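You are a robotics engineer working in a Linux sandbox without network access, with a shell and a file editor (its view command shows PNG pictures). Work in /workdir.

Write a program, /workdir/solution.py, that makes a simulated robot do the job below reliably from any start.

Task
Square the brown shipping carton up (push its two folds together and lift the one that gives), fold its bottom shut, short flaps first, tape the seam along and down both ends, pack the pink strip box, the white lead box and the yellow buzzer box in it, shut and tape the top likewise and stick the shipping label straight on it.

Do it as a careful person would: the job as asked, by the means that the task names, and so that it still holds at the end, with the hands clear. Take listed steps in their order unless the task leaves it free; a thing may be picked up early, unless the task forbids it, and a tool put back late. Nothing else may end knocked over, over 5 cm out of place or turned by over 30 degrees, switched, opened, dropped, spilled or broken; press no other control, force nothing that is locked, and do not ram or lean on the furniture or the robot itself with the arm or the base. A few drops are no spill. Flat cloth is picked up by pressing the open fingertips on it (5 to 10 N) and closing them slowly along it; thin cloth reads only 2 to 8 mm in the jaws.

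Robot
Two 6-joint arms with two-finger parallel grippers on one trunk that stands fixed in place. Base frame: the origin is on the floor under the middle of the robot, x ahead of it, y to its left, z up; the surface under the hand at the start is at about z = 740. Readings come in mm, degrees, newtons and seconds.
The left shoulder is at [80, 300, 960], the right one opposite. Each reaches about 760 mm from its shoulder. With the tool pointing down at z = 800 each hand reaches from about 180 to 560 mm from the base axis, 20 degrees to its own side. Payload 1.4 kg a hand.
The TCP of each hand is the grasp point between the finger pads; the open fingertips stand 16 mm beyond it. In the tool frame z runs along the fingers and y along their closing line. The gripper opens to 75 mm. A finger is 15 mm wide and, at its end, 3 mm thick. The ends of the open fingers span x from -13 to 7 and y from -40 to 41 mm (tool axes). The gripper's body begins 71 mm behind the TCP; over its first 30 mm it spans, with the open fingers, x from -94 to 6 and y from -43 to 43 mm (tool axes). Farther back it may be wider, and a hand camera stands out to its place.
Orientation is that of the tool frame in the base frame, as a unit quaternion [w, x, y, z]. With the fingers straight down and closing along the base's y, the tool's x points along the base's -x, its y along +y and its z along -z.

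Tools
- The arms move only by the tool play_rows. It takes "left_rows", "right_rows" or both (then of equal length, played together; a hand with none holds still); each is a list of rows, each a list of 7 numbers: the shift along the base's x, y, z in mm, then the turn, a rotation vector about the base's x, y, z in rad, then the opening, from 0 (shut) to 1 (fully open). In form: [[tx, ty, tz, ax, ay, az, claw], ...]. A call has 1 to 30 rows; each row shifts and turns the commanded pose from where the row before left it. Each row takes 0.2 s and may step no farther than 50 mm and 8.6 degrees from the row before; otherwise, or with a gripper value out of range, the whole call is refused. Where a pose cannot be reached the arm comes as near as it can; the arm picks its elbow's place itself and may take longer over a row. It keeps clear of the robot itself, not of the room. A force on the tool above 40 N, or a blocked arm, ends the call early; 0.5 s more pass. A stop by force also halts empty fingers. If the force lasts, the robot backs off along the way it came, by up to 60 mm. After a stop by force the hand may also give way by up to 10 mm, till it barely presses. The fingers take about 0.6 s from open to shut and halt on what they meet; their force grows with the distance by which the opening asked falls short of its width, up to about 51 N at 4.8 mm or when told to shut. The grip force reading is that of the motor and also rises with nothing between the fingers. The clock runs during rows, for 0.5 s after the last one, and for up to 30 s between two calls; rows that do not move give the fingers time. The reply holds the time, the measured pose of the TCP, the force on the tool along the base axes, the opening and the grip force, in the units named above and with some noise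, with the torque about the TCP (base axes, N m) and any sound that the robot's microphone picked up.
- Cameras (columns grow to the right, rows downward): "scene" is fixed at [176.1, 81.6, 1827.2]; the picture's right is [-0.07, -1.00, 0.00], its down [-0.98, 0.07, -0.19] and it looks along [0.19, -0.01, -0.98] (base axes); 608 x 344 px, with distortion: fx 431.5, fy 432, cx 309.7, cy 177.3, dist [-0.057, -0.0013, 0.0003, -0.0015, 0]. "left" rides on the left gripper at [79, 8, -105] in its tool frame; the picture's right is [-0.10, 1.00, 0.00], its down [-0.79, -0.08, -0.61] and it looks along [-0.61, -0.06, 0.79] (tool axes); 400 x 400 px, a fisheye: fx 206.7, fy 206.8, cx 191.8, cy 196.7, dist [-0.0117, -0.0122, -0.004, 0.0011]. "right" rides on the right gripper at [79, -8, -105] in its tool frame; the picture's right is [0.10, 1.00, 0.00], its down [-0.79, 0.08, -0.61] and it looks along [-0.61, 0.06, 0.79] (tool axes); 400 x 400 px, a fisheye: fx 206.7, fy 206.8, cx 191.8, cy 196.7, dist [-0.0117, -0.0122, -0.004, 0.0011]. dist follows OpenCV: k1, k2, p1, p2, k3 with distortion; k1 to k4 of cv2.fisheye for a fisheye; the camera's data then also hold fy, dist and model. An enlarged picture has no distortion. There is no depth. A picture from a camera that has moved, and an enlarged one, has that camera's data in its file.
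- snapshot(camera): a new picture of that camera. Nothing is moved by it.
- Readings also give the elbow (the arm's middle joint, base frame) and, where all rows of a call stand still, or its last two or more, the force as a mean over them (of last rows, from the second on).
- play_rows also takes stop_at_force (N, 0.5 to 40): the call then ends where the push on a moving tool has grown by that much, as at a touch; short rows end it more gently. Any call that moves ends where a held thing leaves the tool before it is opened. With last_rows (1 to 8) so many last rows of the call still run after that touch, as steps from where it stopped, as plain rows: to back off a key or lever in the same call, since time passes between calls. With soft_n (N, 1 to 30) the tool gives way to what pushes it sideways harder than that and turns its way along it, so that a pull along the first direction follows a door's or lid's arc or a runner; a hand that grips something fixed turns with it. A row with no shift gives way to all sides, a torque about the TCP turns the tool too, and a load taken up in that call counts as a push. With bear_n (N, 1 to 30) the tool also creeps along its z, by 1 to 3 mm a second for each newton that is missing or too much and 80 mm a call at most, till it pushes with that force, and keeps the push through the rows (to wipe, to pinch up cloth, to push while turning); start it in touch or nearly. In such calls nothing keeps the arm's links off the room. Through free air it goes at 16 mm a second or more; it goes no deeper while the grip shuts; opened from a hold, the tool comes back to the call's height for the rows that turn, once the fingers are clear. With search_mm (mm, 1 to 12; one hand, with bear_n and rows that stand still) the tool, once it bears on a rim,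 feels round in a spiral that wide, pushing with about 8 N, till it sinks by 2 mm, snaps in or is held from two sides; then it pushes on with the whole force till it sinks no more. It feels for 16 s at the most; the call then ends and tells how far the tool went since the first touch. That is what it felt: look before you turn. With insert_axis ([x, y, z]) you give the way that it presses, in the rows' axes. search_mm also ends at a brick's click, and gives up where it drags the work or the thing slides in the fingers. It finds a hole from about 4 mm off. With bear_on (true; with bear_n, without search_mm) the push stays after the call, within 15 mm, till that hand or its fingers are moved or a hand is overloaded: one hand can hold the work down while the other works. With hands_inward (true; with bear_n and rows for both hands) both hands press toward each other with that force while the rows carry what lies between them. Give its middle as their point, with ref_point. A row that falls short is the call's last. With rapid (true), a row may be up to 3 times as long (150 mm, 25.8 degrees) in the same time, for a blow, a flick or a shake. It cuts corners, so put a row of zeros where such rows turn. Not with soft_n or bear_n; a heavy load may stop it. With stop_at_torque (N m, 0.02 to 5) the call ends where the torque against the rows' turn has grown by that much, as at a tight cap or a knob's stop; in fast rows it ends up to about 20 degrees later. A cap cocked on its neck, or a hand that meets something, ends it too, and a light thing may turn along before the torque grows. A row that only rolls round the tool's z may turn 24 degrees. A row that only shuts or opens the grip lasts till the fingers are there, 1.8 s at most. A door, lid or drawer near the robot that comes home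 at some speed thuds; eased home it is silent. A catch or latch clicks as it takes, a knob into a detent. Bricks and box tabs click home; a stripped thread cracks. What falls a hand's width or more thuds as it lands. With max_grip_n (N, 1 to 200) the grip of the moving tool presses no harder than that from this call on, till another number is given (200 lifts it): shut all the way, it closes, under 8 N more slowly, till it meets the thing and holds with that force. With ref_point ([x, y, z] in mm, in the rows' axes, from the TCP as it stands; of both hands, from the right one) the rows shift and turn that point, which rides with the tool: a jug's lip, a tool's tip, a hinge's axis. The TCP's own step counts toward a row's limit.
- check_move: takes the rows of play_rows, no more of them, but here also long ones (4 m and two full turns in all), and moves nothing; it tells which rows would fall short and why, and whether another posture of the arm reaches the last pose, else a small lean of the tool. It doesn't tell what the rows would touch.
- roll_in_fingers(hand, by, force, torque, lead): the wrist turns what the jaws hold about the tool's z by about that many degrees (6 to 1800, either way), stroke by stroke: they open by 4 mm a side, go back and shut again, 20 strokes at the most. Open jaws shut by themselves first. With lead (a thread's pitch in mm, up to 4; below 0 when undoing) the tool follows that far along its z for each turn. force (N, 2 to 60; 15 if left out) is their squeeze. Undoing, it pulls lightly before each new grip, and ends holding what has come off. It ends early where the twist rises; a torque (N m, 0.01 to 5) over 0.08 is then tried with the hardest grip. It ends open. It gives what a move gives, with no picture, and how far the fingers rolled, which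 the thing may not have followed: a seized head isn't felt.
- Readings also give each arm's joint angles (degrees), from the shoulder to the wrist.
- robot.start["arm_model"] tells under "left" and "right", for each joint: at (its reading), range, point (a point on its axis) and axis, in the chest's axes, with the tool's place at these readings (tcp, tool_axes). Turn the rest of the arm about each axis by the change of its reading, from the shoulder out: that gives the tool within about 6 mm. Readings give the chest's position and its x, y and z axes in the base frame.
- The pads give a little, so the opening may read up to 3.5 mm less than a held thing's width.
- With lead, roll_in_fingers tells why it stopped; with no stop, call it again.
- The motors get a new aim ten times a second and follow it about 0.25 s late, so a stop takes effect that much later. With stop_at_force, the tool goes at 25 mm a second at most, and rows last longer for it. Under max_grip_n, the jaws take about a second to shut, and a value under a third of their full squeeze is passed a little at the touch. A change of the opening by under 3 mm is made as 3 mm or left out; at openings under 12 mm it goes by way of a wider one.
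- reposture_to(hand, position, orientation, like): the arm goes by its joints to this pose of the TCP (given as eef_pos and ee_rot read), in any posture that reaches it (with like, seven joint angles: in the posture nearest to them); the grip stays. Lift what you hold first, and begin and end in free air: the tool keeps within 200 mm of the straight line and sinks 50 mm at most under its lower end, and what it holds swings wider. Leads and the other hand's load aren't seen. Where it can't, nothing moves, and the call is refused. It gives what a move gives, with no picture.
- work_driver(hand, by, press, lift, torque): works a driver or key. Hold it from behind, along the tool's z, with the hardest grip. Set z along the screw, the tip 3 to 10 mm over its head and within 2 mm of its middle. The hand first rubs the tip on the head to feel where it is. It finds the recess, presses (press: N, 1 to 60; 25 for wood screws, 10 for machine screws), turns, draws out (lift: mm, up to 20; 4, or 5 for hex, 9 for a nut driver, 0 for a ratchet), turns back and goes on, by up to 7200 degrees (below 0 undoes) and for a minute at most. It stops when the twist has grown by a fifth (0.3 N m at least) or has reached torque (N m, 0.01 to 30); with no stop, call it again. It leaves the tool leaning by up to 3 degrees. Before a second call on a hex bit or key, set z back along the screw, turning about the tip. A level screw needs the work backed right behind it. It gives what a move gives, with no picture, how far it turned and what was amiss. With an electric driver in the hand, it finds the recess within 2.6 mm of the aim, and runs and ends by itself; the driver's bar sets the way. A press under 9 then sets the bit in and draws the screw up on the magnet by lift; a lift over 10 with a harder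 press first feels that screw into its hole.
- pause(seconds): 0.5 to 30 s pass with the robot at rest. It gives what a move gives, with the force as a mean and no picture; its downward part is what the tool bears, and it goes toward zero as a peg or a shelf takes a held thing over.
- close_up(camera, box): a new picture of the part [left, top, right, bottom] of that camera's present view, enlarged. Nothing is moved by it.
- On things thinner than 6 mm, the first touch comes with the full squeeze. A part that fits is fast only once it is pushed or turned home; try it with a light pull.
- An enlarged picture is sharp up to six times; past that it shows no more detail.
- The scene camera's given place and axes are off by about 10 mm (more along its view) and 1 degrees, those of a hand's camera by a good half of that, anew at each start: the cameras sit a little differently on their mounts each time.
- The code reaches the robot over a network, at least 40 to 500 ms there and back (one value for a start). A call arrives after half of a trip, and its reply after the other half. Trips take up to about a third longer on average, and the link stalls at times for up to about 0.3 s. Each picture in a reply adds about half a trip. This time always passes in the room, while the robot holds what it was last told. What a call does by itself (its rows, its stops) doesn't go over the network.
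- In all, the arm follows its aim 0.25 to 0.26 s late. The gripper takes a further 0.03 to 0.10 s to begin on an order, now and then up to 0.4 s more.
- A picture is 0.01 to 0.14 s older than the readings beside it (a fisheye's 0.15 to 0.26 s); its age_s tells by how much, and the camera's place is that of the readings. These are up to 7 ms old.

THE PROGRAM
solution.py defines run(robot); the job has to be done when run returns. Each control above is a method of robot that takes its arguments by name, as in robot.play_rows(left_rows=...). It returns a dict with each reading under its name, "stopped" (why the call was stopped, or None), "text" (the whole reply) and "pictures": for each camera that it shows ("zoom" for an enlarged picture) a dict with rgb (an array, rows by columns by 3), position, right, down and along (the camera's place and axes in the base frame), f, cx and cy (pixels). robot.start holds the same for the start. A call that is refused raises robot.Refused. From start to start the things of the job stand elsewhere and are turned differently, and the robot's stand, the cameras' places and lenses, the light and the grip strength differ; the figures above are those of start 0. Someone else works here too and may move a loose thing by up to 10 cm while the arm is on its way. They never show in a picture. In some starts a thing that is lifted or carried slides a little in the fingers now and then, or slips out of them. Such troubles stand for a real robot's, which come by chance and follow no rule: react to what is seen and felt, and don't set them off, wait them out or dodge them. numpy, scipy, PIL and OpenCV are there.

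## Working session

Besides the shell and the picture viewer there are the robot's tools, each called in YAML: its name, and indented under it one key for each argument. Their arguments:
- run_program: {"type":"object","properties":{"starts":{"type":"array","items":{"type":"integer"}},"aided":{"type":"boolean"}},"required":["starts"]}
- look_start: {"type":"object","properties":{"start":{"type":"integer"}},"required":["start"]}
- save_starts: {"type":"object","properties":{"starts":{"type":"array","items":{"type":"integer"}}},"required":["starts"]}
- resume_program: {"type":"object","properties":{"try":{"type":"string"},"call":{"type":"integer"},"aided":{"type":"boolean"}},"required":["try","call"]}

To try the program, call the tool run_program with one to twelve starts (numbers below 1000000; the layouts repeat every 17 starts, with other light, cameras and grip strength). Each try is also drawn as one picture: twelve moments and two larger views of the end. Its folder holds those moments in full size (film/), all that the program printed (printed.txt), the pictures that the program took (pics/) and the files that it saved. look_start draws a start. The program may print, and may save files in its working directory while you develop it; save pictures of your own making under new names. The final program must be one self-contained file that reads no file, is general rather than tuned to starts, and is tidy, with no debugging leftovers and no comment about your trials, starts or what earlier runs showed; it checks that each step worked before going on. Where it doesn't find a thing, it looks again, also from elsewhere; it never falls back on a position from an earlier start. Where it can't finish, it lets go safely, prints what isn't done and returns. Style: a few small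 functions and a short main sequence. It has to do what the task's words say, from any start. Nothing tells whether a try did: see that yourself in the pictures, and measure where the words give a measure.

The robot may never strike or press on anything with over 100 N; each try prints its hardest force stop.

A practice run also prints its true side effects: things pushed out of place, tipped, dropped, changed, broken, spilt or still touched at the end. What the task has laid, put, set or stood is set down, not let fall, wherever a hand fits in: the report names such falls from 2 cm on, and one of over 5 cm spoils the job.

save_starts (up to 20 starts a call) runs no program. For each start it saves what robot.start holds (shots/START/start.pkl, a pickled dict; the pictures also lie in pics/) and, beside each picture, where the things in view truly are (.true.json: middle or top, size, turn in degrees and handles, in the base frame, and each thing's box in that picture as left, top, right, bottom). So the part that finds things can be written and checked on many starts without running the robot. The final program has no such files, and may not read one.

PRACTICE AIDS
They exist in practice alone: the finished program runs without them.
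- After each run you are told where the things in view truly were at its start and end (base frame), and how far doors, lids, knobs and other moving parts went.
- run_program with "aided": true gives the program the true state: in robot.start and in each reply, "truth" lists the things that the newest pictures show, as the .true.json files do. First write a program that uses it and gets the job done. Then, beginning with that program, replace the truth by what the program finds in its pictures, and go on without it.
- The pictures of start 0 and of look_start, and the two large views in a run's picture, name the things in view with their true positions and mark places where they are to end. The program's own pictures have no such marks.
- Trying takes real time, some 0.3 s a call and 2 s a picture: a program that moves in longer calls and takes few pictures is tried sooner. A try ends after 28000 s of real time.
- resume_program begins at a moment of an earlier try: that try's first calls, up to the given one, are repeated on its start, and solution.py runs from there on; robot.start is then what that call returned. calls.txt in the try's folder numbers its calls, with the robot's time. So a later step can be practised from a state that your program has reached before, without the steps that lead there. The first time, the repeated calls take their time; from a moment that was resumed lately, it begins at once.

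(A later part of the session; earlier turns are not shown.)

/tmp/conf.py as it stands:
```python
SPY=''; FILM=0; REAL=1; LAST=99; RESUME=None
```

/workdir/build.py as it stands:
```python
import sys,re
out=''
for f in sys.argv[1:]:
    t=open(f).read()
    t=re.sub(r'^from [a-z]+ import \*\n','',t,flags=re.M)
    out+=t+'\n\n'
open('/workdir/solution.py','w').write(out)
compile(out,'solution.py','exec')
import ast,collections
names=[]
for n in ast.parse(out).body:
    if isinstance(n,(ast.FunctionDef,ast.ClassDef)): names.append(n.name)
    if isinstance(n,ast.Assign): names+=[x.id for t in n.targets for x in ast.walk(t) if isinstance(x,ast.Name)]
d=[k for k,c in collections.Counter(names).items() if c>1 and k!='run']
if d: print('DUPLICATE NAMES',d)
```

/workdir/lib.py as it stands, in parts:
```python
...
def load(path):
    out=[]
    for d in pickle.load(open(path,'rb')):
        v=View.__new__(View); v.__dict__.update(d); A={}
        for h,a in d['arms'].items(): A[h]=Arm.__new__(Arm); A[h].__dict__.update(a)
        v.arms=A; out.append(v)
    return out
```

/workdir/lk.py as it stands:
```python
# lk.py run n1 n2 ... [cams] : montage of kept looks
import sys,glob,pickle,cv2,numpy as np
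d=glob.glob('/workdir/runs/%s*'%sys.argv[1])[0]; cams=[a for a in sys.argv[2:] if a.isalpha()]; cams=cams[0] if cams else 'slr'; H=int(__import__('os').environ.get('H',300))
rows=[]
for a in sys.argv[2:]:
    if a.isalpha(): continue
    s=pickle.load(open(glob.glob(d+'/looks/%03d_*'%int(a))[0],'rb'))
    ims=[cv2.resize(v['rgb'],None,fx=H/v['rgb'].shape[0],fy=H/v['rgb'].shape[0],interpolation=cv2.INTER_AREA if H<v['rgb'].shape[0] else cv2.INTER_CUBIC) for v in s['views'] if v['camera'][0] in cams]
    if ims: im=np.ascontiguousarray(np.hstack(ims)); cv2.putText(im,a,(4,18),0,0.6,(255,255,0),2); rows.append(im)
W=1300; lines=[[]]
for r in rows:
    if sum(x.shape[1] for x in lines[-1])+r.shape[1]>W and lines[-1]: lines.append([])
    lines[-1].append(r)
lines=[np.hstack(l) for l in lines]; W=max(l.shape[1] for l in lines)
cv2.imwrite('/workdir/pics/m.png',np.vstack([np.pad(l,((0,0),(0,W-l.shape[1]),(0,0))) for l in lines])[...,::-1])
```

```bash
cd /workdir && ls runs/119_start19 | head -30; sed -n 100,126p runs/119_start26/log.txt | cut -c1-170; sed -n 25,110p runs/119_start32/log.txt | grep -v "score" | cut -c1-170 | uniq -w 12; sed -n 44,56p runs/119_start33/log.txt | cut -c1-170;  sed -n 120,138p runs/119_start33/log.txt | cut -c1-170
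```

```text
calls.txt
ck00.pkl
ck01.pkl
ck02.pkl
ck03.pkl
ck04.pkl
film
film.png
log.txt
looks
pics
printed.txt
solution.py
trace.txt
    arrived [-2.5  4.6 -2.1]
   grip t693 r at [ 331.6 -502.5  761.6] err [-2.3  5.2 -2.4] 1.1deg F [-0.4  0.3  0.1] w 21.8
   #29 t706 sl [354.1 -82.1 918. ] yaw 44.5 tip 0 w=88 n=50 f=50 l=89 r=89 fit 0.35 | off [ 2.  -2.8] -0.8  tip 0
   #30 t725 sl [350.5 -86.7 918. ] yaw 45.3 tip 0 w=88 n=90 f=94 l=89 r=89 fit 0.32 | off [-0.7 -4.4] 0.0 f+4 tip 0
     ready roller [154.5   1.1 -33.4] F [ 5.   2.  -3.7] w 21.8 grip off [-5.  -2.5  3.5]
     up roller [120.6  -3.2 -21.9] F [ 3.9 -0.9 -6.7] w 21.8 
     over roller [93.2 -0.2 18.6] F [ 5.4  0.9 -2.2] w 21.8 
     first half roller [8.  2.7 8.3] F [3.5 1.8 1. ] w 21.8 grip off [-5.2 -1.8  3.3]
     HEARD heard: snap
     second half roller [-98.5   5.2   8.3] F [ 2.1 -2.4 -1.5] w 21.8 
     edge roller [-106.8    1.9    7.9] F [ 3.2 -2.8 -1.7] w 21.8 
STOP  [('right', '4', '7.0')] []
STOP  [('right', '1', '13.0')] []
STOP  [('right', '1', '19.0')] []
STOP  [('right', '1', '25.0')] []
STOP  [('right', '1', '31.0')] []
     round roller [-134.2   13.4   27.8] F [ 7.1 -0.5  2. ] w 21.8 
STOP  [('right', '1', '27.0')] []
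STOP stopped in row 3 (right hand): the arm was blocked (forearm on the robot's body); the commanded pose is now the measured one [] []
     down roller [-104.8    1.    10.9] F [-0.9  0.8  0.6] w 21.8 grip off [-7.5 -4.1  9.8]
     cut roller [-64.8   0.7  12.7] F [-2.4  1.1 13.1] w 21.8 
     away roller [-104.2   20.3   10.4] F [ 3.3 -1.9 13. ] w 22.7 
     HEARD heard: snap
ANCHOR right False [-0.4  0.3 -1.   0.1  5.2  0.3] time: 820.5
left_eef_pos: [312.3, 347.0, 1048.6]
left_ee_rot: [0.246, -0.084, 0.965, 0.039]
left_wrist_force: [1.6, 0.7, 1.7]
    arrived [-0.2  0.8  0.3]
   grip t173 l at [357.7 254.  775.4] err [2.5 1.1 0.4] 0.6deg F [-3.3  0.8  2.4] w 51.0
   #4 t186 pink [357. 474.] -0 err [ 0.7 -2.2] -0.3 ['s', 'l']
site (-70, -20, 0) worth -3
   #5 t198 slr [262.3 -31.6 747.1] yaw -30.8 tip 0 w=2 n=0 f=0 l=0 r=0 fit 0.18 | off [-0.6 -0.5] -0.1  tip 0
   drawn t208 l at [309.7  55.5 767.7] err [-4.6  5.   0.9] 1.6deg F [-2.1 -0.8  8.9] w 0.0
   #6 t212 slr [270.3 -47.4 746. ] yaw -0.8 tip 0 w=2 n=0 f=0 l=0 r=0 fit 0.29 | off [-1.3 -1.2] 0.1  tip 0
   #7 t222 slr [271.3 -44.5 748.1] yaw -0.7 tip 0 w=3 n=0 f=0 l=0 r=0 fit 0.33 | off [-0.3  1.7] 0.1  tip 0
STOP  [('right', '3', '10.0')] []
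   touch t238 l at [290.7 163.4 755.1] err [-5.7  0.3  0. ] 1.0deg F [0.1 0.6 5.9] w 0.0
STOP  [('right', '1', '37.0')] []
    span 1 119
    span 7 121
    span 12 119
    span 18 98
    span 25 81
    span 45 77
    span 70 106
    span 86 137
   squared t260 l at [293.  146.3 761.1] err [ -3.4 -16.8   6. ] 6.2deg F [ 2.8 -2.7  3. ] w 0.0
   left off t262 l at [296.9 206.3 755.4] err [-0.1 -1.7  0.3] 0.9deg F [-2.1 -2.1  1. ] w 0.0
   #8 t266 slr [269.4 -30.  745.8] yaw -0.4 tip 0 w=1 n=0 f=0 l=0 r=0 fit 0.34 | off [-0.6 -0.5] 0.0  tip 0
   #9 t269 slr [269.1 -30.1 746.3] yaw -0.4 tip 0 w=2 n=0 f=0 l=0 r=0 fit 0.38 | off [-0.9 -0.7] -0.0  tip 0
site (-70, -20, 0) worth -3
ANCHOR right False [ 0.4  0.9  0.4 -0.8 -0.4  0.5] time: 274.9
left_eef_pos: [292.5, 175.8, 798.1]
left_ee_rot: [0.006, 0.017, 0.959, -0.282]
left_wrist_force: [-0.7, 0.5, 1.6]
left_torque: [-0.03, -0.01, -0.02]
left_grip_width: 0.0
left_grasp_force: 
   #10 t279 slr [269.7 -28.7 747.5] yaw -0.4 tip 0 w=3 n=0 f=0 l=0 r=0 fit 0.34 | off [-0.3  0.8] -0.0  tip 0
STOP  [('right', '3', '8.0')] []
   touch t294 l at [295.  181.9 755. ] err [ 1.3  0.8 -0.1] 0.7deg F [-1.1  0.7  6.4] w 0.0
STOP  [('right', '1', '41.0')] []
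   drawn t236 r at [ 417.5 -165.4  770.9] err [-3.6 -1.2  4.1] 0.7deg F [-5.7 -2.5  7.4] w 0.0
   #10 t240 slr [337.7 -59.5 746.2] yaw -8.4 tip 0 w=2 n=0 f=0 l=0 r=0 fit 0.31 | off [-0.1  1.4] 0.0  tip 0
   #11 t246 slr [336.9 -60.9 747. ] yaw -8.7 tip 0 w=2 n=0 f=0 l=0 r=0 fit 0.24 | off [-1. -0.] -0.2  tip 0
   drawn t255 l at [373.1  52.2 768. ] err [-6.   4.8  1.2] 1.8deg F [-0.9 -1.6 10.8] w 0.0
   drawn t255 r at [ 412.  -145.4  771.2] err [-0.1 -1.3  4.5] 0.7deg F [-1.1  0.4  6.4] w 0.0
   #12 t258 slr [345.4 -53.  745.4] yaw 9.2 tip 0 w=1 n=0 f=0 l=0 r=0 fit 0.34 | off [-0.7 -0.1] -0.0  tip 0
   #13 t265 slr [345.2 -52.7 747.6] yaw 9.0 tip 0 w=3 n=0 f=0 l=0 r=0 fit 0.38 | off [-0.8  0.3] -0.1  tip 0
STOP stopped in row 5 (right hand): the force on the tool passed its limit at 40 N (the readings are from after the stop); the commanded pose is now the measured one [] [
   touch t273 l at [325.7 155.7 756.2] err [0. 0. 0.] 0.0deg F [-0.8  0.4  0.6] w 0.0
   touch t273 r at [ 394.5 -249.   759.7] err [0. 0. 0.] 0.0deg F [-1.8  1.2  0.9] w 11.8
    span 1 26
    span 7 28
    span 12 28
   #35 t536 sl [384.  -80.3 918. ] yaw 44.0 tip 0 w=88 n=45 f=42 l=89 r=89 fit 0.38 | off [1.9 1.1] -0.1  tip 0
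   #36 t548 sl [382.9 -82.3 918. ] yaw 44.8 tip 0 w=88 n=80 f=92 l=89 r=89 fit 0.39 | off [0.2 0.5] 0.9 n-11 tip 0
     ready roller [160.4  -0.4 -29.2] F [ 0.8  0.7 -6.3] w 21.8 grip off [-3.7  0.   0.5]
     up roller [125.   -1.8 -22.4] F [ 4.2  0.5 -7.6] w 21.8 
     over roller [92.7 -4.8 17.3] F [ 5.3  3.1 -1.1] w 21.8 
     first half roller [ 9.2  0.  10.6] F [3.6 2.5 1.7] w 21.8 grip off [-2.3  1.4  2.5]
     second half roller [-92.7   1.2  13.1] F [ 2.4 -2.3 -0.9] w 21.8 
     edge roller [-102.1   -1.4   12.8] F [ 2.4 -3.5 -0.6] w 21.8 
STOP  [('right', '4', '8.0')] []
STOP  [('right', '1', '14.0')] []
STOP  [('right', '1', '21.0')] []
     round roller [-118.6   -4.7    5.8] F [ 2.6 -1.5 -5.2] w 21.8 
STOP  [('right', '1', '17.0')] []
     down roller [-118.1   -7.7  -64.1] F [-4.9 -0.7 -1.2] w 21.8 grip off [-0.7 -3.5  7.6]
     HEARD heard: snap
     cut roller [-125.9    4.3  -54.6] F [-4.2  3.4 -1.9] w 21.8 
     away roller [-152.8   -5.1  -75.5] F [ 2.6 -3.9 -6.1] w 21.8 
ANCHOR right False [-0.3 -0.4  0.2  0.4  4.5 -0.1] time: 620.7
left_eef_pos: [323.4, 342.5, 1054.0]
```

```bash
cd /workdir && H=300 python3 lk.py 119_start19 19 22 26 32 46 50 51 52 53 s
```

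```text
(no output)
```

View /workdir/pics/m.png

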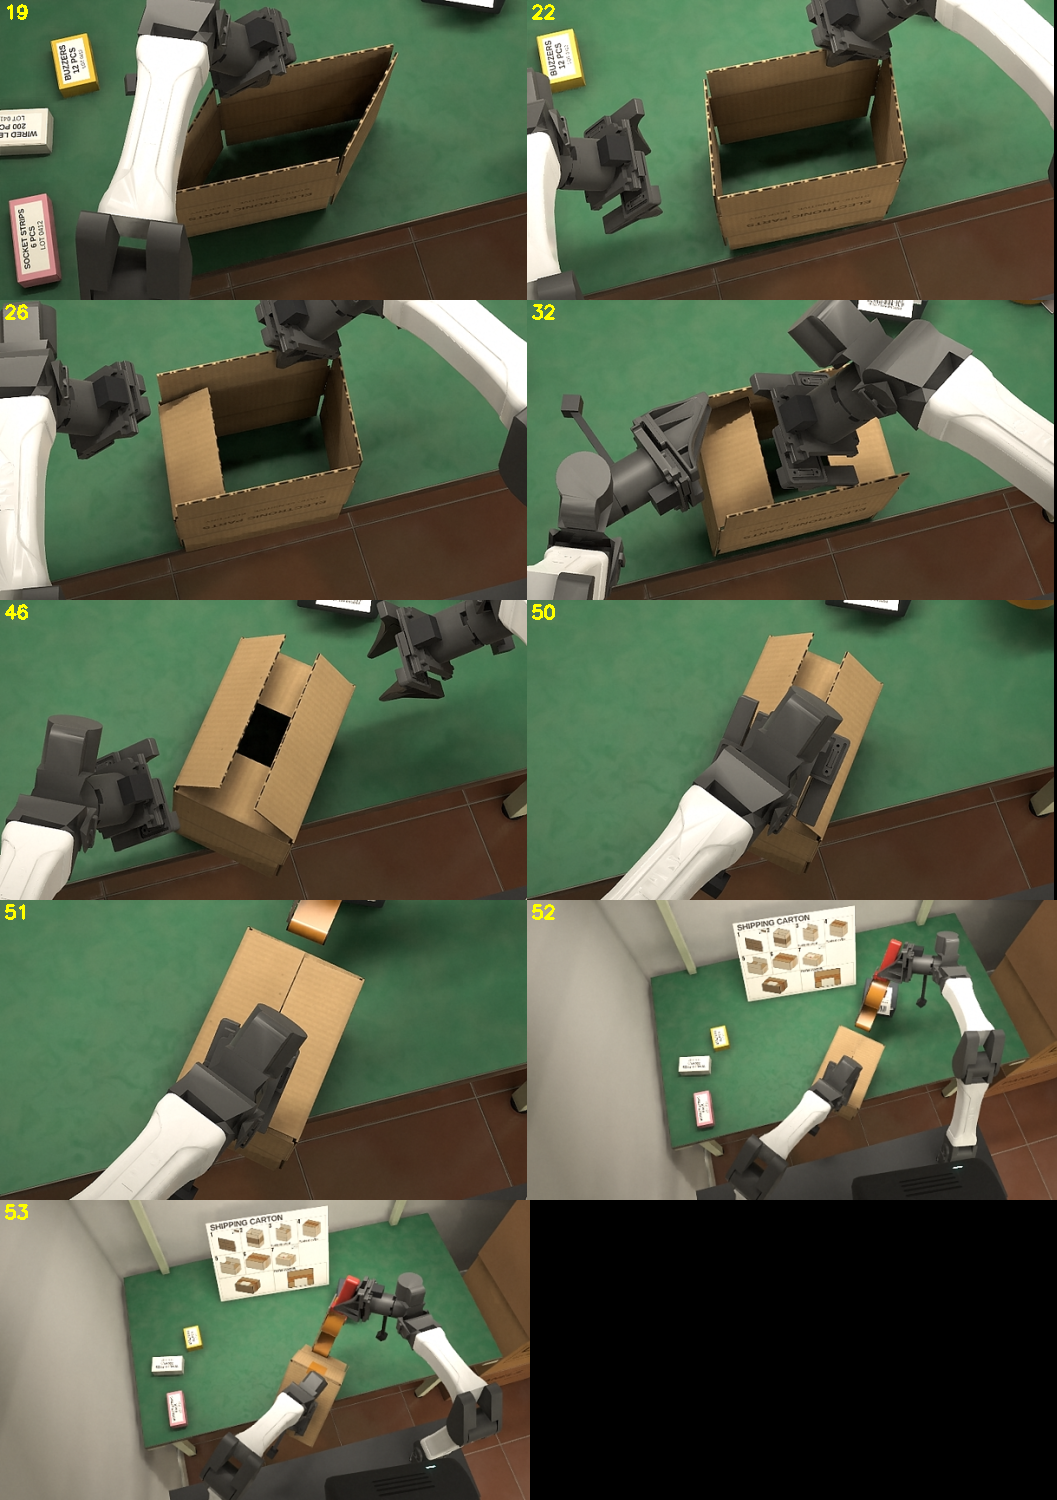

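```bash
cd /workdir && cat lk.py; grep -n "out of reach" -r runs/119_start26/calls.txt | head -3 | cut -c1-600; tail -5 runs/119_start26/calls.txt | cut -c1-300
```

```text
# lk.py run n1 n2 ... [cams] : montage of kept looks
import sys,glob,pickle,cv2,numpy as np
d=glob.glob('/workdir/runs/%s*'%sys.argv[1])[0]; cams=[a for a in sys.argv[2:] if a.isalpha()]; cams=cams[0] if cams else 'slr'; H=int(__import__('os').environ.get('H',300))
rows=[]
for a in sys.argv[2:]:
    if a.isalpha(): continue
    s=pickle.load(open(glob.glob(d+'/looks/%03d_*'%int(a))[0],'rb'))
    ims=[cv2.resize(v['rgb'],None,fx=H/v['rgb'].shape[0],fy=H/v['rgb'].shape[0],interpolation=cv2.INTER_AREA if H<v['rgb'].shape[0] else cv2.INTER_CUBIC) for v in s['views'] if v['camera'][0] in cams]
    if ims: im=np.ascontiguousarray(np.hstack(ims)); cv2.putText(im,a,(4,18),0,0.6,(255,255,0),2); rows.append(im)
W=1300; lines=[[]]
for r in rows:
    if sum(x.shape[1] for x in lines[-1])+r.shape[1]>W and lines[-1]: lines.append([])
    lines[-1].append(r)
lines=[np.hstack(l) for l in lines]; W=max(l.shape[1] for l in lines)
cv2.imwrite('/workdir/pics/m.png',np.vstack([np.pad(l,((0,0),(0,W-l.shape[1]),(0,0))) for l in lines])[...,::-1])
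1971 3008.6 s pause
1972 3009.2 s snapshot
1973 3010.0 s snapshot
1974 3013.8 s play_rows
1975 3018.3 s play_rows
```

```bash
cd /workdir && cat > legs.py <<'E'
import sys,glob,pickle,numpy as np
np.set_printoptions(precision=1,suppress=True,linewidth=200)
for r in sys.argv[1:]:
    print(r)
    for f in sorted(glob.glob('runs/%s/looks/*_carton.pkl'%r))[:44]:
        s=pickle.load(open(f,'rb'))
        if s['true'] and s['step'][:2] in('01','02','03','04') and abs(s['true'][0][2,2])>0.7: print(' ',f[-14:-11],s['step'][:12],s['true'][0][:3,3],s['true'][0][:3,2]*57,np.array(s['true'][2]),round(s['true'][1]['walls']))
E
python3 legs.py 119_start19 119_start24 | cut -c1-120; grep -n "STOP\|short" runs/119_start26/printed.txt | head -5; grep -n "reach" fin/dev.py | head
```

```text
119_start19
  019 01_erect [411.7  62.2 920.7] [-3.9 -0.  56.9] [ 0.   1.5 -0.  -0. ] 50
  020 02_fold_bott [411.2  62.  920.7] [-3.9  0.  56.9] [ 0.   1.5 -0.  -0. ] 50
  021 02_fold_bott [414.   63.4 920.9] [-4.1 -0.  56.9] [ 0.   1.5 -0.  -0. ] 50
  022 02_fold_bott [396.9  16.3 920.7] [-0.8  1.3 57. ] [ 0.   1.5 -0.  -0. ] 84
  023 02_fold_bott [396.6  17.1 920.7] [-1.   1.3 57. ] [ 0.   1.5 -0.  -0. ] 84
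  024 02_fold_bott [381.6  21.5 917.6] [-1.7  1.  57. ] [ 1.3  1.5 -0.   1.5] 85
  025 02_fold_bott [381.6  21.6 917.5] [-1.7  1.1 57. ] [ 1.3  1.5 -0.   1.5] 85
  026 02_fold_bott [383.1  21.1 917.3] [-1.5  1.1 57. ] [ 1.3  1.5 -0.   0.3] 86
  027 02_fold_bott [383.1  21.  917.3] [-1.5  1.1 57. ] [ 1.3  1.5 -0.   0.3] 86
  028 02_fold_bott [386.   19.9 916.8] [-1.4  0.9 57. ] [ 1.3  1.5 -0.   0.3] 86
  029 02_fold_bott [383.4  19.5 915. ] [-1.6 -0.1 57. ] [ 0.8  1.5  0.2 -0.5] 86
  030 03_fold_long [404.8 -57.9 920. ] [ 0.2  1.6 57. ] [ 1.3  1.5  0.2 -0.5] 87
  031 03_fold_long [404.9 -58.4 919.8] [ 0.1  1.5 57. ] [ 1.4 -1.4  0.2 -0.5] 87
  032 03_fold_long [386.4 -57.8 920.1] [-3.2 -0.1 56.9] [ 0.5  6.9  0.2 -0.5] 88
  033 03_fold_long [422.3 -66.3 916.8] [ 0.  0. 57.] [ 0.8  0.7  0.2 -0.5] 87
  039 03_fold_long [422.3 -66.3 916.8] [-0. -0. 57.] [ 0.8  0.7  0.2 -0.5] 87
  040 03_fold_long [396.  -55.4 918. ] [-0.2 -0.6 57. ] [ 0.7  0.7  0.2 -0.5] 87
  041 03_fold_long [396.  -55.  917.7] [-0.1 -0.5 57. ] [ 0.7  0.7  0.2 -0.5] 87
  042 03_fold_long [398.3 -53.4 917.9] [-0.9 -0.  57. ] [ 0.6 -0.1  0.2 -0.4] 87
  043 03_fold_long [400.  -52.9 916.8] [ 0.  0. 57.] [ 0.5  0.1  0.2 -0.4] 88
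  044 03_fold_long [389.  -64.3 917. ] [-0.2 -0.1 57. ] [ 0.1  1.6  0.2 -0.4] 87
  045 04_tape_seam [389.  -64.3 917. ] [-0.2 -0.1 57. ] [ 0.1  1.6  0.2 -0.4] 87
  046 04_tape_seam [395.7 -78.6 916.8] [-0.  0. 57.] [ 0.6  1.6  0.2 -0.4] 87
  050 04_tape_seam [395.8 -78.5 916.8] [-0. -0. 57.] [ 0.6 -0.2  0.2 -0.4] 87
  051 04_tape_seam [390.6 -79.2 919.8] [-2.6  0.6 56.9] [ 1.4  0.3  0.2 -0.4] 87
  056 04_tape_seam [248.9  53.  906.6] [-13.2  -0.5  55.5] [ 0.9  0.3  0.2 -0.4] 87
  057 04_tape_seam [248.9  53.  906.4] [-13.2  -0.4  55.4] [ 0.9  0.6  1.2 -0.4] 87
  058 04_tape_seam [248.9  53.  906.4] [-13.2  -0.4  55.4] [0.9 0.6 1.2 1.1] 87
  059 04_tape_seam [254.8 -14.9 911.1] [-6.3 -0.3 56.6] [-0.9  1.4  0.6  1.1] 87
  060 04_tape_seam [254.8 -14.9 911.1] [-6.3 -0.3 56.6] [-0.9  1.4  0.6  1.1] 87
  061 04_tape_seam [254.9 -14.9 911.2] [-6.4 -0.3 56.6] [-0.8  1.3  0.6  1.1] 87
  062 04_tape_seam [254.8 -14.8 911. ] [-6.5 -0.2 56.6] [-0.8  1.2  0.6  0.7] 87
119_start24
  014 01_erect [388.    7.9 920. ] [-3.   0.1 56.9] [ 0.   0.5 -0.   0. ] 51
  015 02_fold_bott [387.8   8.2 920.2] [-3.3 -0.  56.9] [ 0.   0.5 -0.   0. ] 51
  016 02_fold_bott [391.1  10.3 920. ] [-3.   0.1 56.9] [ 0.   0.5 -0.   0. ] 51
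  017 02_fold_bott [375.8 -46.6 919.7] [-0.7  1.  57. ] [ 0.3  0.5 -0.   0. ] 94
  018 02_fold_bott [375.2 -44.4 919.7] [-0.7  1.  57. ] [ 0.3  0.5 -0.   0. ] 92
  019 02_fold_bott [371.2 -36.7 919.6] [-0.7  0.8 57. ] [-0.9  0.5 -0.   0. ] 87
  020 02_fold_bott [370.8 -36.5 919.7] [-0.8  0.8 57. ] [-0.9  0.5 -0.   0. ] 87
  021 02_fold_bott [376.5 -36.3 918.7] [-0.9  0.3 57. ] [-0.9  0.5 -0.   0. ] 87
  022 02_fold_bott [376.  -33.8 918.5] [-0.6 -0.4 57. ] [-0.8  0.5 -0.   0. ] 87
  023 03_fold_long [405.3 -55.6 918.4] [-0.4  0.5 57. ] [-0.2  0.5 -0.   0. ] 87
  024 03_fold_long [405.8 -56.2 918.1] [-0.2  0.5 57. ] [-0.2  0.5 -0.   0. ] 87
  025 03_fold_long [405.7 -55.1 919.7] [-1.6  0.2 57. ] [ 0.2  0.  -0.   0. ] 87
  026 03_fold_long [409.  -54.1 916.8] [-0. -0. 57.] [ 0.3  0.8 -0.   0. ] 88
  027 03_fold_long [417.1 -68.1 916.8] [ 0.  0. 57.] [ 0.3  1.  -0.   0. ] 88
  028 04_tape_seam [417.1 -68.1 916.8] [-0. -0. 57.] [ 1.3  1.  -0.   0. ] 88
  029 04_tape_seam [382.4 -80.8 916.8] [-0. -0. 57.] [ 1.3  0.  -0.   0. ] 87
  033 04_tape_seam [382.4 -80.8 916.8] [ 0.  0. 57.] [ 1.3  0.  -0.   0. ] 87
  034 04_tape_seam [381.  -83.6 916.9] [-0.  0. 57.] [ 0.2  1.3 -0.   0. ] 88
  039 04_tape_seam [383.2 -88.1 916.8] [ 0.   0.1 57. ] [ 0.2  0.8 -0.   0. ] 88
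  041 04_tape_seam [383.2 -88.  916.8] [ 0.  0. 57.] [ 0.2  0.8 -0.   0. ] 88
```

```bash
cd /workdir && grep -n "run_gun" runs/119_start26/trace.txt | head -3; awk '$1>=440 && $1<=475' runs/119_start26/trace.txt | cut -c1-200; grep -n "^site" runs/119_start26/log.txt runs/119_start33/log.txt runs/119_start32/log.txt| head -40;  grep "^edge" runs/119_*/log.txt | cut -c1-60
```

```text
307:423 t734.3 3 move<firm<run_gun | r q [-13.4  15.3 107.2   2.8  60.3  -0.3] trail [ 1.5 -2.   1.7  1.5  6.1  7.3] F [ 8.6 -6.4 -3.8] w 21.8 g 59 
308:424 t736.2 4 move<firm<run_gun | r q [-13.1  13.9 106.5   4.6  59.3  -0.4] trail [ 1.2 -2.2 -0.9  2.8  6.2  7.4] F [ 2.6 -3.8 -8.2] w 21.8 g 59 
309:425 t738.0 4 move<firm<run_gun | r q [-13.1  13.  103.    9.2  59.2  -0.4] trail [ 1.2 -2.5 -0.6  1.7  6.1  7.5] F [ 2.1 -3.4 -6.7] w 21.8 g 59 
440 t768.6 13 move<firm<run_gun | r q [ 48.7 -28.1 126.5  12.3  -8.3  -7.5] trail [-0.7 -0.3 -0.  -0.9  0.2 -1.5] F [-0.5 -1.6 -1.3] w 21.8 g 59 
441 t772.0 12 move<firm<run_gun | r q [ 72.8 -19.8 123.9   8.  -36.  -16.3] trail [-0.3 -0.4  0.6 -2.4  0.7 -0.5] F [-0.2 -3.2 -1.5] w 21.8 g 59 
442 t774.5 7 move<lay_tape<tape_seam | l q [-34.1  46.6  57.7  52.2 -51.    3.7] trail [-0.1  1.5 -1.3 -0.9  0.9 -1.4] F [-6.5  3.6 -1.4] w 0.0 g 42 
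443 t776.5 4 move<lay_tape<tape_seam | l q [-33.9  47.5  62.6  47.3 -51.5   1.5] trail [-0.3  5.8  3.1  1.5 11.3  2.9] F [ 3.3  0.6 17.7] w 0.0 g 42 
444 t778.5 4 move<firm<run_gun | r q [ 79.1 -16.4 123.3   6.2 -43.2 -19.3] trail [-0.1 -0.4  0.7 -3.   0.5 -0.3] F [ 0.3 -4.2 -1.7] w 21.8 g 59 
445 t780.8 6 move<firm<run_gun | r q [ 86.9  -9.5 120.1   4.  -52.5 -24.4] trail [ 0.  -1.1 -1.  -4.6 -2.3 -3.7] F [ 0.  -4.4 -6.2] w 21.8 g 59 
446 t783.4 8 move<firm<run_gun | r q [ 93.   -0.3 116.7  -0.8 -62.2 -31.2] trail [ 1.   0.1 -0.5 -4.9 -2.  -4.5] F [ 3.4 -7.7 -5.4] w 21.8 g 59 
447 t785.2 8 move<firm<run_gun | r q [ 93.1   0.9 117.3  -8.9 -64.5 -35. ] trail [  4.1   7.8   5.5 -10.2  -3.5  -8.1] F [ 4.9 -5.2  2.4] w 21.8 g 59 
448 t786.5 4 send<move<firm | r q [ 93.1   0.9 117.3  -9.4 -64.6 -35.1] trail [ 4.1  7.8  5.5 -9.7 -3.4 -8. ] F [ 4.8 -5.5  1.9] w 21.8 g 59 
449 t787.8 3 send<send<move | r q [ 93.1   0.9 117.3  -9.5 -64.6 -35.1] trail [ 4.1  7.8  5.5 -9.6 -3.4 -8. ] F [ 5.4 -5.2  2.1] w 21.8 g 59 
450 t789.1 2 send<send<send | r q [ 93.1   1.  117.3  -9.5 -64.6 -35.1] trail [ 4.1  7.7  5.5 -9.6 -3.4 -8. ] F [ 5.5 -4.8  1.4] w 21.8 g 59 
451 t790.5 1 send<send<send | r q [ 93.1   1.  117.3  -9.5 -64.6 -35.1] trail [ 4.1  7.7  5.5 -9.6 -3.4 -8. ] F [ 4.7 -5.4  2. ] w 21.8 g 59 
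452 t791.8 3 move<firm<run_gun | r q [ 93.1   1.  117.3  -9.6 -64.7 -35.2] trail [  0.9   4.6   9.8  -7.7  -5.3 -13.1] F [ 5.  -3.2  0.6] w 21.8 g 59 
453 t793.5 3 send<move<firm | r q [ 92.6   4.2 121.4 -14.  -66.8 -40.4] trail [ 1.4  1.4  5.7 -3.3 -3.2 -7.9] F [-0.6  1.3  0.7] w 21.8 g 60 stopped in row 3 (right hand): the arm was blocked (forearm
454 t795.1 0 peek<gunlog<run_gun 
457 t799.7 10 move<firm<run_gun | r q [ 82.6 -14.5 131.3 -10.1 -55.3 -30.8] trail [-1.1  1.3  2.8  2.1  4.3  9.3] F [-0.9  2.5 13.1] w 21.8 g 59 
458 t801.6 4 move<firm<run_gun | r q [ 85.  -11.1 129.6 -15.3 -55.9 -27.6] trail [ 0.2  2.8  1.8  1.4  5.3 14.2] F [ 1.  -3.7 13. ] w 22.7 g 59 
459 t804.1 7 move<lay_tape<tape_seam | l q [-21.9  41.7  66.4  64.4 -52.7  21.5] trail [ 0.2 -1.4 -0.1  2.  -2.2  1.4] F [ 6.6 -1.5  0.5] w 0.0 g 42 
460 t807.8 12 move<travel<go_to_posture | l q [  9.1 -18.3 105.9  63.6   1.8   0.1] trail [ 0.4 -0.3 -0.3 -0.4  0.1 -0.6] F [ 1.3 -0.3  3. ] w 74.9 g 0 
461 t810.5 8 move<lift<tape_seam | r q [ 85.2 -10.7 101.1  21.9 -49.4 -12.9] trail [ 0.   0.2 -2.7  0.7 -1.2 -0.5] F [ 1.3 -2.8 -8.2] w 21.8 g 59 
462 t817.8 30 move<travel<tape_seam | r q [-48.   17.8 115.6  42.2   9.6  94.4] trail [-0.3  0.8 -1.1 -0.8  5.7  1.6] F [ 0.2  1.1 -2.5] w 21.8 g 59 
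463 t819.2 2 move<travel<tape_seam | r q [-52.9  19.9 121.   41.4  12.7 100.3] trail [-0.5  0.9 -1.   0.1  5.9  1. ] F [-0.3 -0.4 -3. ] w 21.8 g 59 
465 t821.9 2 move<travel<put | r q [-53.1  26.6 123.2  34.1  13.8 101. ] trail [-0.3  0.2 -0.3 -1.5  4.8  0.3] F [ 0.9  0.3 -2.5] w 21.8 g 59 
466 t823.3 2 move<put<tape_seam | r q [-53.1  29.1 123.6  30.3  13.9 100.9] trail [-0.3  0.2  0.1 -0.9  4.7  0.4] F [-0.4  0.5 -2.1] w 21.8 g 59 
467 t824.6 1 settle<put<tape_seam | r q [-53.2  29.3 123.5  30.   13.7 100.8] trail [-0.2  0.3 -1.4 -0.8  3.4  0.5] F [-1.9  3.5 -2.5] w 21.8 g 59 
468 t826.4 4 move<put<tape_seam | r q [-53.2  32.3 124.5  26.1  13.8 100.9] trail [-0.2  0.4 -0.2 -0.7  3.3  0.4] F [-0.2  0.  -0.3] w 21.8 g 59 
469 t827.6 1 move<release<put | r q [-53.1  32.3 124.5  26.4  13.7 101. ] trail [-0.4 -0.4  0.9 -0.1 -0.2  0.4] F [ 2.9 -2.2  2.3] w 21.8 g 59 
470 t829.1 1 grip<release<put | r q [-53.1  32.3 124.9  26.4  13.7 101.1] trail [-0.4 -0.4  0.5 -0.1 -0.2  0.3] F [ 1.2 -0.7 -0.4] w 55.7 g 0 
471 t831.0 4 move<lift<put | r q [-53.1  19.1 119.6  43.1  13.6 101.1] trail [-0.4 -0.7 -0.8  1.3 -0.1  0.3] F [ 1.3  0.4 -2.5] w 55.7 g 0 
472 t832.6 0 glance<searches<locate 
475 t837.6 11 move<travel<bring_camera | l q [-70.2 -21.1 126.2  34.6  19.9 -20.1] trail [ 0.2 -1.3  0.8 -1.8  0.4 -0.4] F [ 0.9 -3.5  1.8] w 74.9 g 0 
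runs/119_start26/log.txt:31:site (-60, -40, 0) worth 9
runs/119_start26/log.txt:52:site (-30, 20, 0) worth 10
runs/119_start26/log.txt:77:site (-20, -20, 0) worth 10
runs/119_start26/log.txt:93:site (-40, 0, 0) worth 9
runs/119_start26/log.txt:137:site (-40, 0, 0) worth 10
runs/119_start26/log.txt:146:site (-20, 0, 0) worth 10
runs/119_start26/log.txt:197:site (-30, -60, -10) worth 10
runs/119_start26/log.txt:212:site (-30, 20, 0) worth 1
runs/119_start26/log.txt:1184:site (-30, 20, 0) worth 1
runs/119_start26/log.txt:1225:site (-20, 0, 10) worth 10
runs/119_start33/log.txt:37:site (0, -20, 7) worth 10
runs/119_start33/log.txt:67:site (-20, 20, 0) worth 10
runs/119_start33/log.txt:88:site (0, 0, 0) worth 10
runs/119_start33/log.txt:104:site (-10, 0, 0) worth 10
runs/119_start33/log.txt:151:site (0, 0, 0) worth 10
runs/119_start33/log.txt:161:site (0, 0, 0) worth 10
runs/119_start33/log.txt:212:site (30, 0, -5) worth 10
runs/119_start33/log.txt:228:site (0, 0, 0) worth 10
runs/119_start33/log.txt:275:site (0, 0, 0) worth 10
runs/119_start32/log.txt:29:site (-70, -20, 0) worth -3
runs/119_start32/log.txt:76:site (-70, -20, 0) worth -3
runs/119_start32/log.txt:151:site (-70, -20, 0) worth -3
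runs/119_start32/log.txt:254:site (-70, -20, 0) worth -3
runs/119_start32/log.txt:306:site (-10, 0, 0) worth 10
runs/119_start32/log.txt:346:site (0, 0, 0) worth 10
runs/119_start32/log.txt:362:site (-10, 0, 0) worth 10
runs/119_start32/log.txt:441:site (-40, 0, 0) worth 10
runs/119_start32/log.txt:454:site (0, 0, 0) worth 10
runs/119_start32/log.txt:505:site (20, -20, -5) worth 10
runs/119_start32/log.txt:521:site (0, 20, 8) worth 10
runs/119_start32/log.txt:570:site (0, 0, -10) worth 10
runs/119_start17/log.txt:edge 230 wall 645 flat [398.  -5.] 
runs/119_start18/log.txt:edge 290 wall 605 flat [422. -51.] 
runs/119_start19/log.txt:edge 315 wall 520 flat [469. -64.] 
runs/119_start20/log.txt:edge 325 wall 600 flat [495. -80.] 
runs/119_start21/log.txt:edge 245 wall 555 flat [ 346. -120.
runs/119_start23/log.txt:edge 275 wall 540 flat [478. -81.] 
runs/119_start24/log.txt:edge 185 wall 565 flat [321.  11.] 
runs/119_start25/log.txt:edge 275 wall 510 flat [ 433. -178.
runs/119_start26/log.txt:edge 155 wall 575 flat [346. -93.] 
runs/119_start30/log.txt:edge 155 wall 515 flat [ 261. -155.
runs/119_start32/log.txt:edge 150 wall 605 flat [304. -61.] 
runs/119_start33/log.txt:edge 166 wall 480 flat [ 335. -224.
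```

```bash
cd /workdir && cat fin/x1.py; cat d.sh; grep "run_gun\|send<" runs/119_start33/trace.txt | cut -c1-150 | sed -n 14,36p;  for s in 17 20 21 24 25 30 32; do echo $s; grep "run_gun" runs/119_start$s/trace.txt | awk '{print $9,$10,$11,$12,$13,$14,$15}' | sed 's/\[//' | sort -k1,1nr -t' ' | head -1;  done
```

```text
PARK = (12, -18, 105, 65, 0, 0)
LOOKS = [(15, 12, 163, -62, -64, -85), (-61, 25, 145, -74, 38, -85), (-25, 58, 31, 69, -22, -107), (-64, 22, 72, 76, 36, -89),
         (-36, 17, 99, 49, -1, -27), (-14, 16, 100, 39, 0, 0), (-61, 54, 58, 75, 41, -16), (-28, 43, 38, 76, 8, 88),
         (-58, 26, 69, 77, 10, 103), (-64, -2, 160, -52, 44, 72), (5, 15, 158, -73, -58, 92), (21, -15, 135, 29, -60, 107),
         (9, -1, 120, 46, 1, 17)]
def posture(hand, q):
    return chain(hand, vec(*q) * (SIDE[hand], 1, 1, 1, SIDE[hand], SIDE[hand]))[0]
def dump(views,name):
    pickle.dump([{**v.__dict__,'arms':{h:a.__dict__ for h,a in v.arms.items()}} for v in views],open(name,'wb'))
def run(robot):
    rig=Rig(robot); rig.blocks={'things':(pose((0,0,740)),(2000,2000,78)),'leaflet':(pose((510,0,740),turn(Y,30))@pose((200,0,150)),(200,420,170)),'wall':(pose((0,990,1000)),(2000,500,1000))}
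    V=[]
    for h in SIDE: rig.travel(h,posture(h,PARK),1,speed=220,spin=40)
    v=rig.look('scene'); V.append(v)
    for c in ((740,100,880),(740,-100,880),(390,30,745),(560,-380,800),(450,300,770)):
        p=v.project(vec(*c)); r=150*v.f[0]/np.linalg.norm(vec(*c)-v.T[:3,3]); H,W=v.rgb.shape[:2]
        if np.isfinite(p).all() and 0<p[0]<W and 0<p[1]<H: V.append(rig.look('scene',[max(0,p[0]-r*W/H),max(0,p[1]-r),min(W,p[0]+r*W/H),min(H,p[1]+r)]))
    for h in SIDE:
        for q in LOOKS:
            rig.travel(h,posture(h,q),speed=220,spin=40); V.append(rig.look(h))
        rig.travel(h,posture(h,PARK),speed=220,spin=40)
    dump(V,'cal.pkl'); log(rig.reply['time'])
# d.sh REAL LAST [run step]
cd /workdir; echo "SPY='$SPY'; FILM=${FILM:-0}; REAL=$1; LAST=$2; RESUME=$([ -n "$3" ] && echo "('$3',$4)" || echo None)" > /tmp/conf.py
python3 build.py fin/{kin,cam,plan,rig,mask,cal,see,things,carton,hands,track,world,handle,fold,job,dev}.py /tmp/conf.py
[ -n "$3" ] && python3 -c "
import pickle; print('resume at call',pickle.load(open('/workdir/runs/$3/ck%02d.pkl'%$4,'rb'))['dev']['n'])"; true
509 t575.3 10 move<firm<run_gun | r q [ 17.4 -17.  121.    6.4  25.4   0.2] trail [ 0.3 -1.2  1.5 -0.6 -0.9 -2.2] F [4.6 0.1 2.5] w 21.8 g 58 
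510 t578.4 13 move<firm<run_gun | r q [ 41.8 -23.  123.7   7.4  -2.1  -8.6] trail [ 0.8 -0.5  1.1  0.5 -1.1 -1.2] F [1.6 0.4 0.5] w 21.8 g 58 
511 t581.4 12 move<firm<run_gun | r q [ 65.  -17.8 122.9   3.6 -28.5 -17.5] trail [ 0.6  1.4 -0.5 -0.9 -0.5  0. ] F [ 0.1 -3.3 -0.9] w 21.8 g 58 
514 t586.1 4 move<firm<run_gun | r q [ 71.5 -14.  121.5   2.5 -36.4 -20.4] trail [ 0.7  1.2 -0.2 -1.8  0.   0.3] F [-0.8 -4.2 -0.6] w 21.8 g 58 
515 t587.5 6 move<firm<run_gun | r q [ 76.2 -10.8 120.8   1.6 -40.2 -21.9] trail [ 4.2  3.2 -4.1 -6.1 -8.  -6.7] F [-0.5 -2.3 -3.7] w 21.8 g 59 
516 t588.2 2 send<move<firm | r q [ 76.2 -10.8 120.8   1.6 -40.2 -21.9] trail [ 4.2  3.2 -4.1 -6.1 -8.  -6.7] F [ 0.9 -2.2 -3.7] w 21.8 g 58 
517 t589.0 1 send<send<move | r q [ 76.2 -10.8 120.8   1.6 -40.2 -21.9] trail [ 4.2  3.2 -4.1 -6.1 -8.  -6.7] F [ 0.8 -2.9 -5.2] w 21.8 g 58 
518 t589.8 19 move<firm<run_gun | r q [ 76.2 -10.8 120.8   1.6 -40.2 -21.9] trail [ 11.6  19.8   5.4 -24.3 -25.5 -27.3] F [ 0.4 -2.2 -4.9] w 21.8 g 58
519 t594.1 19 send<move<firm | r q [ 88.9   7.  123.9 -24.7 -59.4 -46.6] trail [-1.1  2.   2.3  2.  -6.3 -2.6] F [-4.6  5.   6. ] w 21.8 g 58 
520 t595.6 4 move<firm<run_gun | r q [ 88.3  11.3 128.7 -27.5 -59.2 -39.7] trail [-1.   0.6  0.9  0.7 -5.1 -6. ] F [-4.4  2.6 -1.8] w 21.8 g 58 
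521 t596.9 4 move<firm<run_gun | r q [ 88.2  12.5 130.6 -32.  -58.6 -40.6] trail [-1.1  0.9  0.6  0.6 -4.2 -6.7] F [-3.2  2.3 -1.5] w 21.8 g 58 
522 t598.0 0 peek<gunlog<run_gun 
525 t601.1 12 move<firm<run_gun | r q [ 73.8  -9.6 133.9 -15.1 -37.4 -18.8] trail [-0.4 -0.9  0.3 -0.5 -1.7 -2.5] F [-0.5  5.4 -1.9] w 21.8 g 58 
526 t602.5 4 move<firm<run_gun | r q [ 76.8  -6.4 133.1 -14.6 -40.5 -13.1] trail [ 1.   0.5 -2.3 -5.  -2.4 -1.4] F [-0.9 -4.6 -6.1] w 21.8 g 58 
881 t1009.8 3 move<firm<run_gun | r q [-14.   27.8 110.9 -19.4  59.3   4.6] trail [ 1.8 -2.   0.8  3.7  6.   6.5] F [ 7.6 -6.4 -5.4] w 21.8 g 58 
882 t1011.1 4 move<firm<run_gun | r q [-13.8  25.9 109.3 -15.6  58.7   4.3] trail [ 1.6 -2.3 -1.1  5.1  5.9  6.4] F [ 2.8 -3.6 -7.3] w 21.8 g 57 
883 t1012.5 4 move<firm<run_gun | r q [-13.8  23.9 107.2 -11.4  58.6   4.3] trail [ 1.6 -2.2 -1.   4.8  5.8  6.2] F [ 2.9 -3.7 -7.5] w 21.8 g 58 
884 t1013.6 3 move<firm<run_gun | r q [-14.1  23.7 104.4  -8.1  58.3   3.1] trail [-0.6 -2.6 -2.3 -1.8  2.2 -0.1] F [ 0.   0.8 -6.4] w 21.8 g 58 
885 t1015.0 4 move<firm<run_gun | r q [-13.9  21.  101.7  -3.7  57.3   2.5] trail [ 0.1 -2.8 -2.5 -0.8  0.9 -0.2] F [ 0.  -0.8 -6.8] w 21.8 g 57 
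886 t1016.4 4 move<firm<run_gun | r q [-12.   16.7 105.8  -3.6  55.8   2.8] trail [ 0.3 -2.8 -0.  -3.6  0.4  1.2] F [ 5.  -2.9 -3.5] w 21.8 g 58 
887 t1017.5 3 move<firm<run_gun | r q [-10.3  13.4 109.8  -4.8  53.9   3.2] trail [ 0.4 -2.8  0.4 -5.   0.3  1.2] F [ 4.7 -1.7 -3.4] w 21.8 g 58 
888 t1018.3 1 move<firm<run_gun | r q [-10.2  13.3 111.3  -6.6  53.6   3.3] trail [ 0.5 -2.7  0.3 -5.3  0.4  1.3] F [ 4.4 -1.7 -3.3] w 21.8 g 58 
889 t1019.2 2 move<firm<run_gun | r q [-10.   13.3 112.9  -9.3  52.6   3.7] trail [ 0.5 -0.5  1.1 -3.4 -1.7 -2.8] F [ 3.6 -2.2  3.5] w 21.8 g 58 
17
95.3 8.2 121.9 -26.7 -60. -40.3] trail
20
92.6 -3.1 136.2 -33.4 -48.6 -47.1] trail
21
95.3 11. 141.7 -48.3 -53.4 -45.9] trail
24
93.5 16.4 133.8 -45.2 -52.8 -40.7] trail
25
91.9 11.1 117.6 -26.6 -56.9 -41.7] trail
30
93. 7.9 122.1 -24. -59. -35.7] trail
32
93.5 15.4 136.2 -46.3 -53.6 -40.7] trail
```

```bash
cd /workdir && for s in 20 21 24 25 26 30 32 33; do echo $s $(ls runs/119_start$s/looks | grep seam); done; cat > sm.py <<'E'
import sys,glob,pickle,cv2,numpy as np
rows=[]
for r in sys.argv[2:]:
    fs=sorted(glob.glob('runs/%s*/looks/*_seam.pkl'%r)); f=fs[int(sys.argv[1])]
    s=pickle.load(open(f,'rb')); H=300
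    ims=[cv2.resize(v['rgb'],None,fx=H/v['rgb'].shape[0],fy=H/v['rgb'].shape[0],interpolation=cv2.INTER_AREA) for v in s['views']]
    im=np.ascontiguousarray(np.hstack(ims)); cv2.putText(im,r+' '+f[-12:-9],(4,18),0,0.6,(255,255,0),2); rows.append(im)
W=max(l.shape[1] for l in rows)
cv2.imwrite('pics/m.png',np.vstack([np.pad(l,((0,0),(0,W-l.shape[1]),(0,0))) for l in rows])[...,::-1])
E
python3 sm.py -1 119_start20 119_start21 119_start24 119_start25 119_start30
```

```text
20 039_seam.pkl 079_seam.pkl 090_seam.pkl
21 038_seam.pkl 078_seam.pkl 089_seam.pkl
24 040_seam.pkl 083_seam.pkl 094_seam.pkl
25 037_seam.pkl 077_seam.pkl 088_seam.pkl
26 036_seam.pkl 081_seam.pkl 090_seam.pkl
30 040_seam.pkl 081_seam.pkl 092_seam.pkl
32 058_seam.pkl 100_seam.pkl 111_seam.pkl
33 042_seam.pkl 080_seam.pkl 091_seam.pkl
```

View /workdir/pics/m.png

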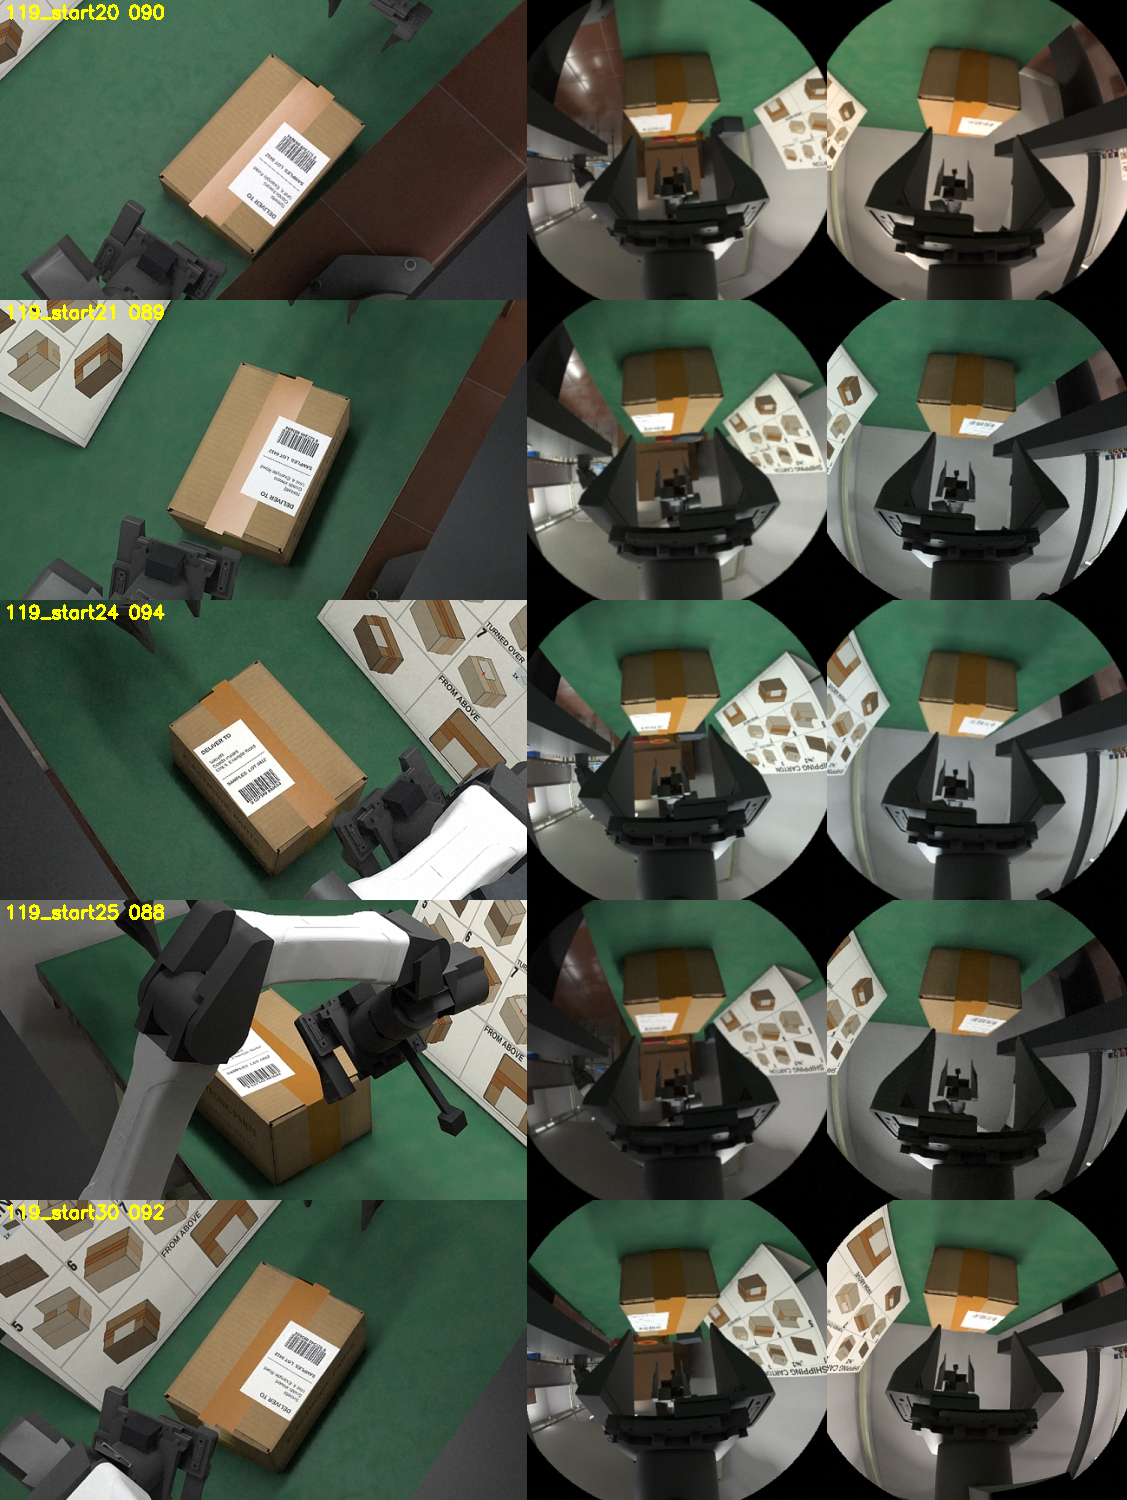

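```bash
cd /workdir && python3 sm.py 0 119_start17 119_start26 119_start33 119_start32 119_start20 && cp pics/m.png pics/m1.png; ls pics | head -50; ls runs/119_start24/pics | head -12
```

```text
a.png
all_a.png
all_b.png
lay.png
layouts.png
m.png
m1.png
000_left.json
000_left.png
000_right.json
000_right.png
000_scene.json
000_scene.png
003_scene.json
003_scene.png
004_zoom.json
004_zoom.png
005_zoom.json
005_zoom.png
```

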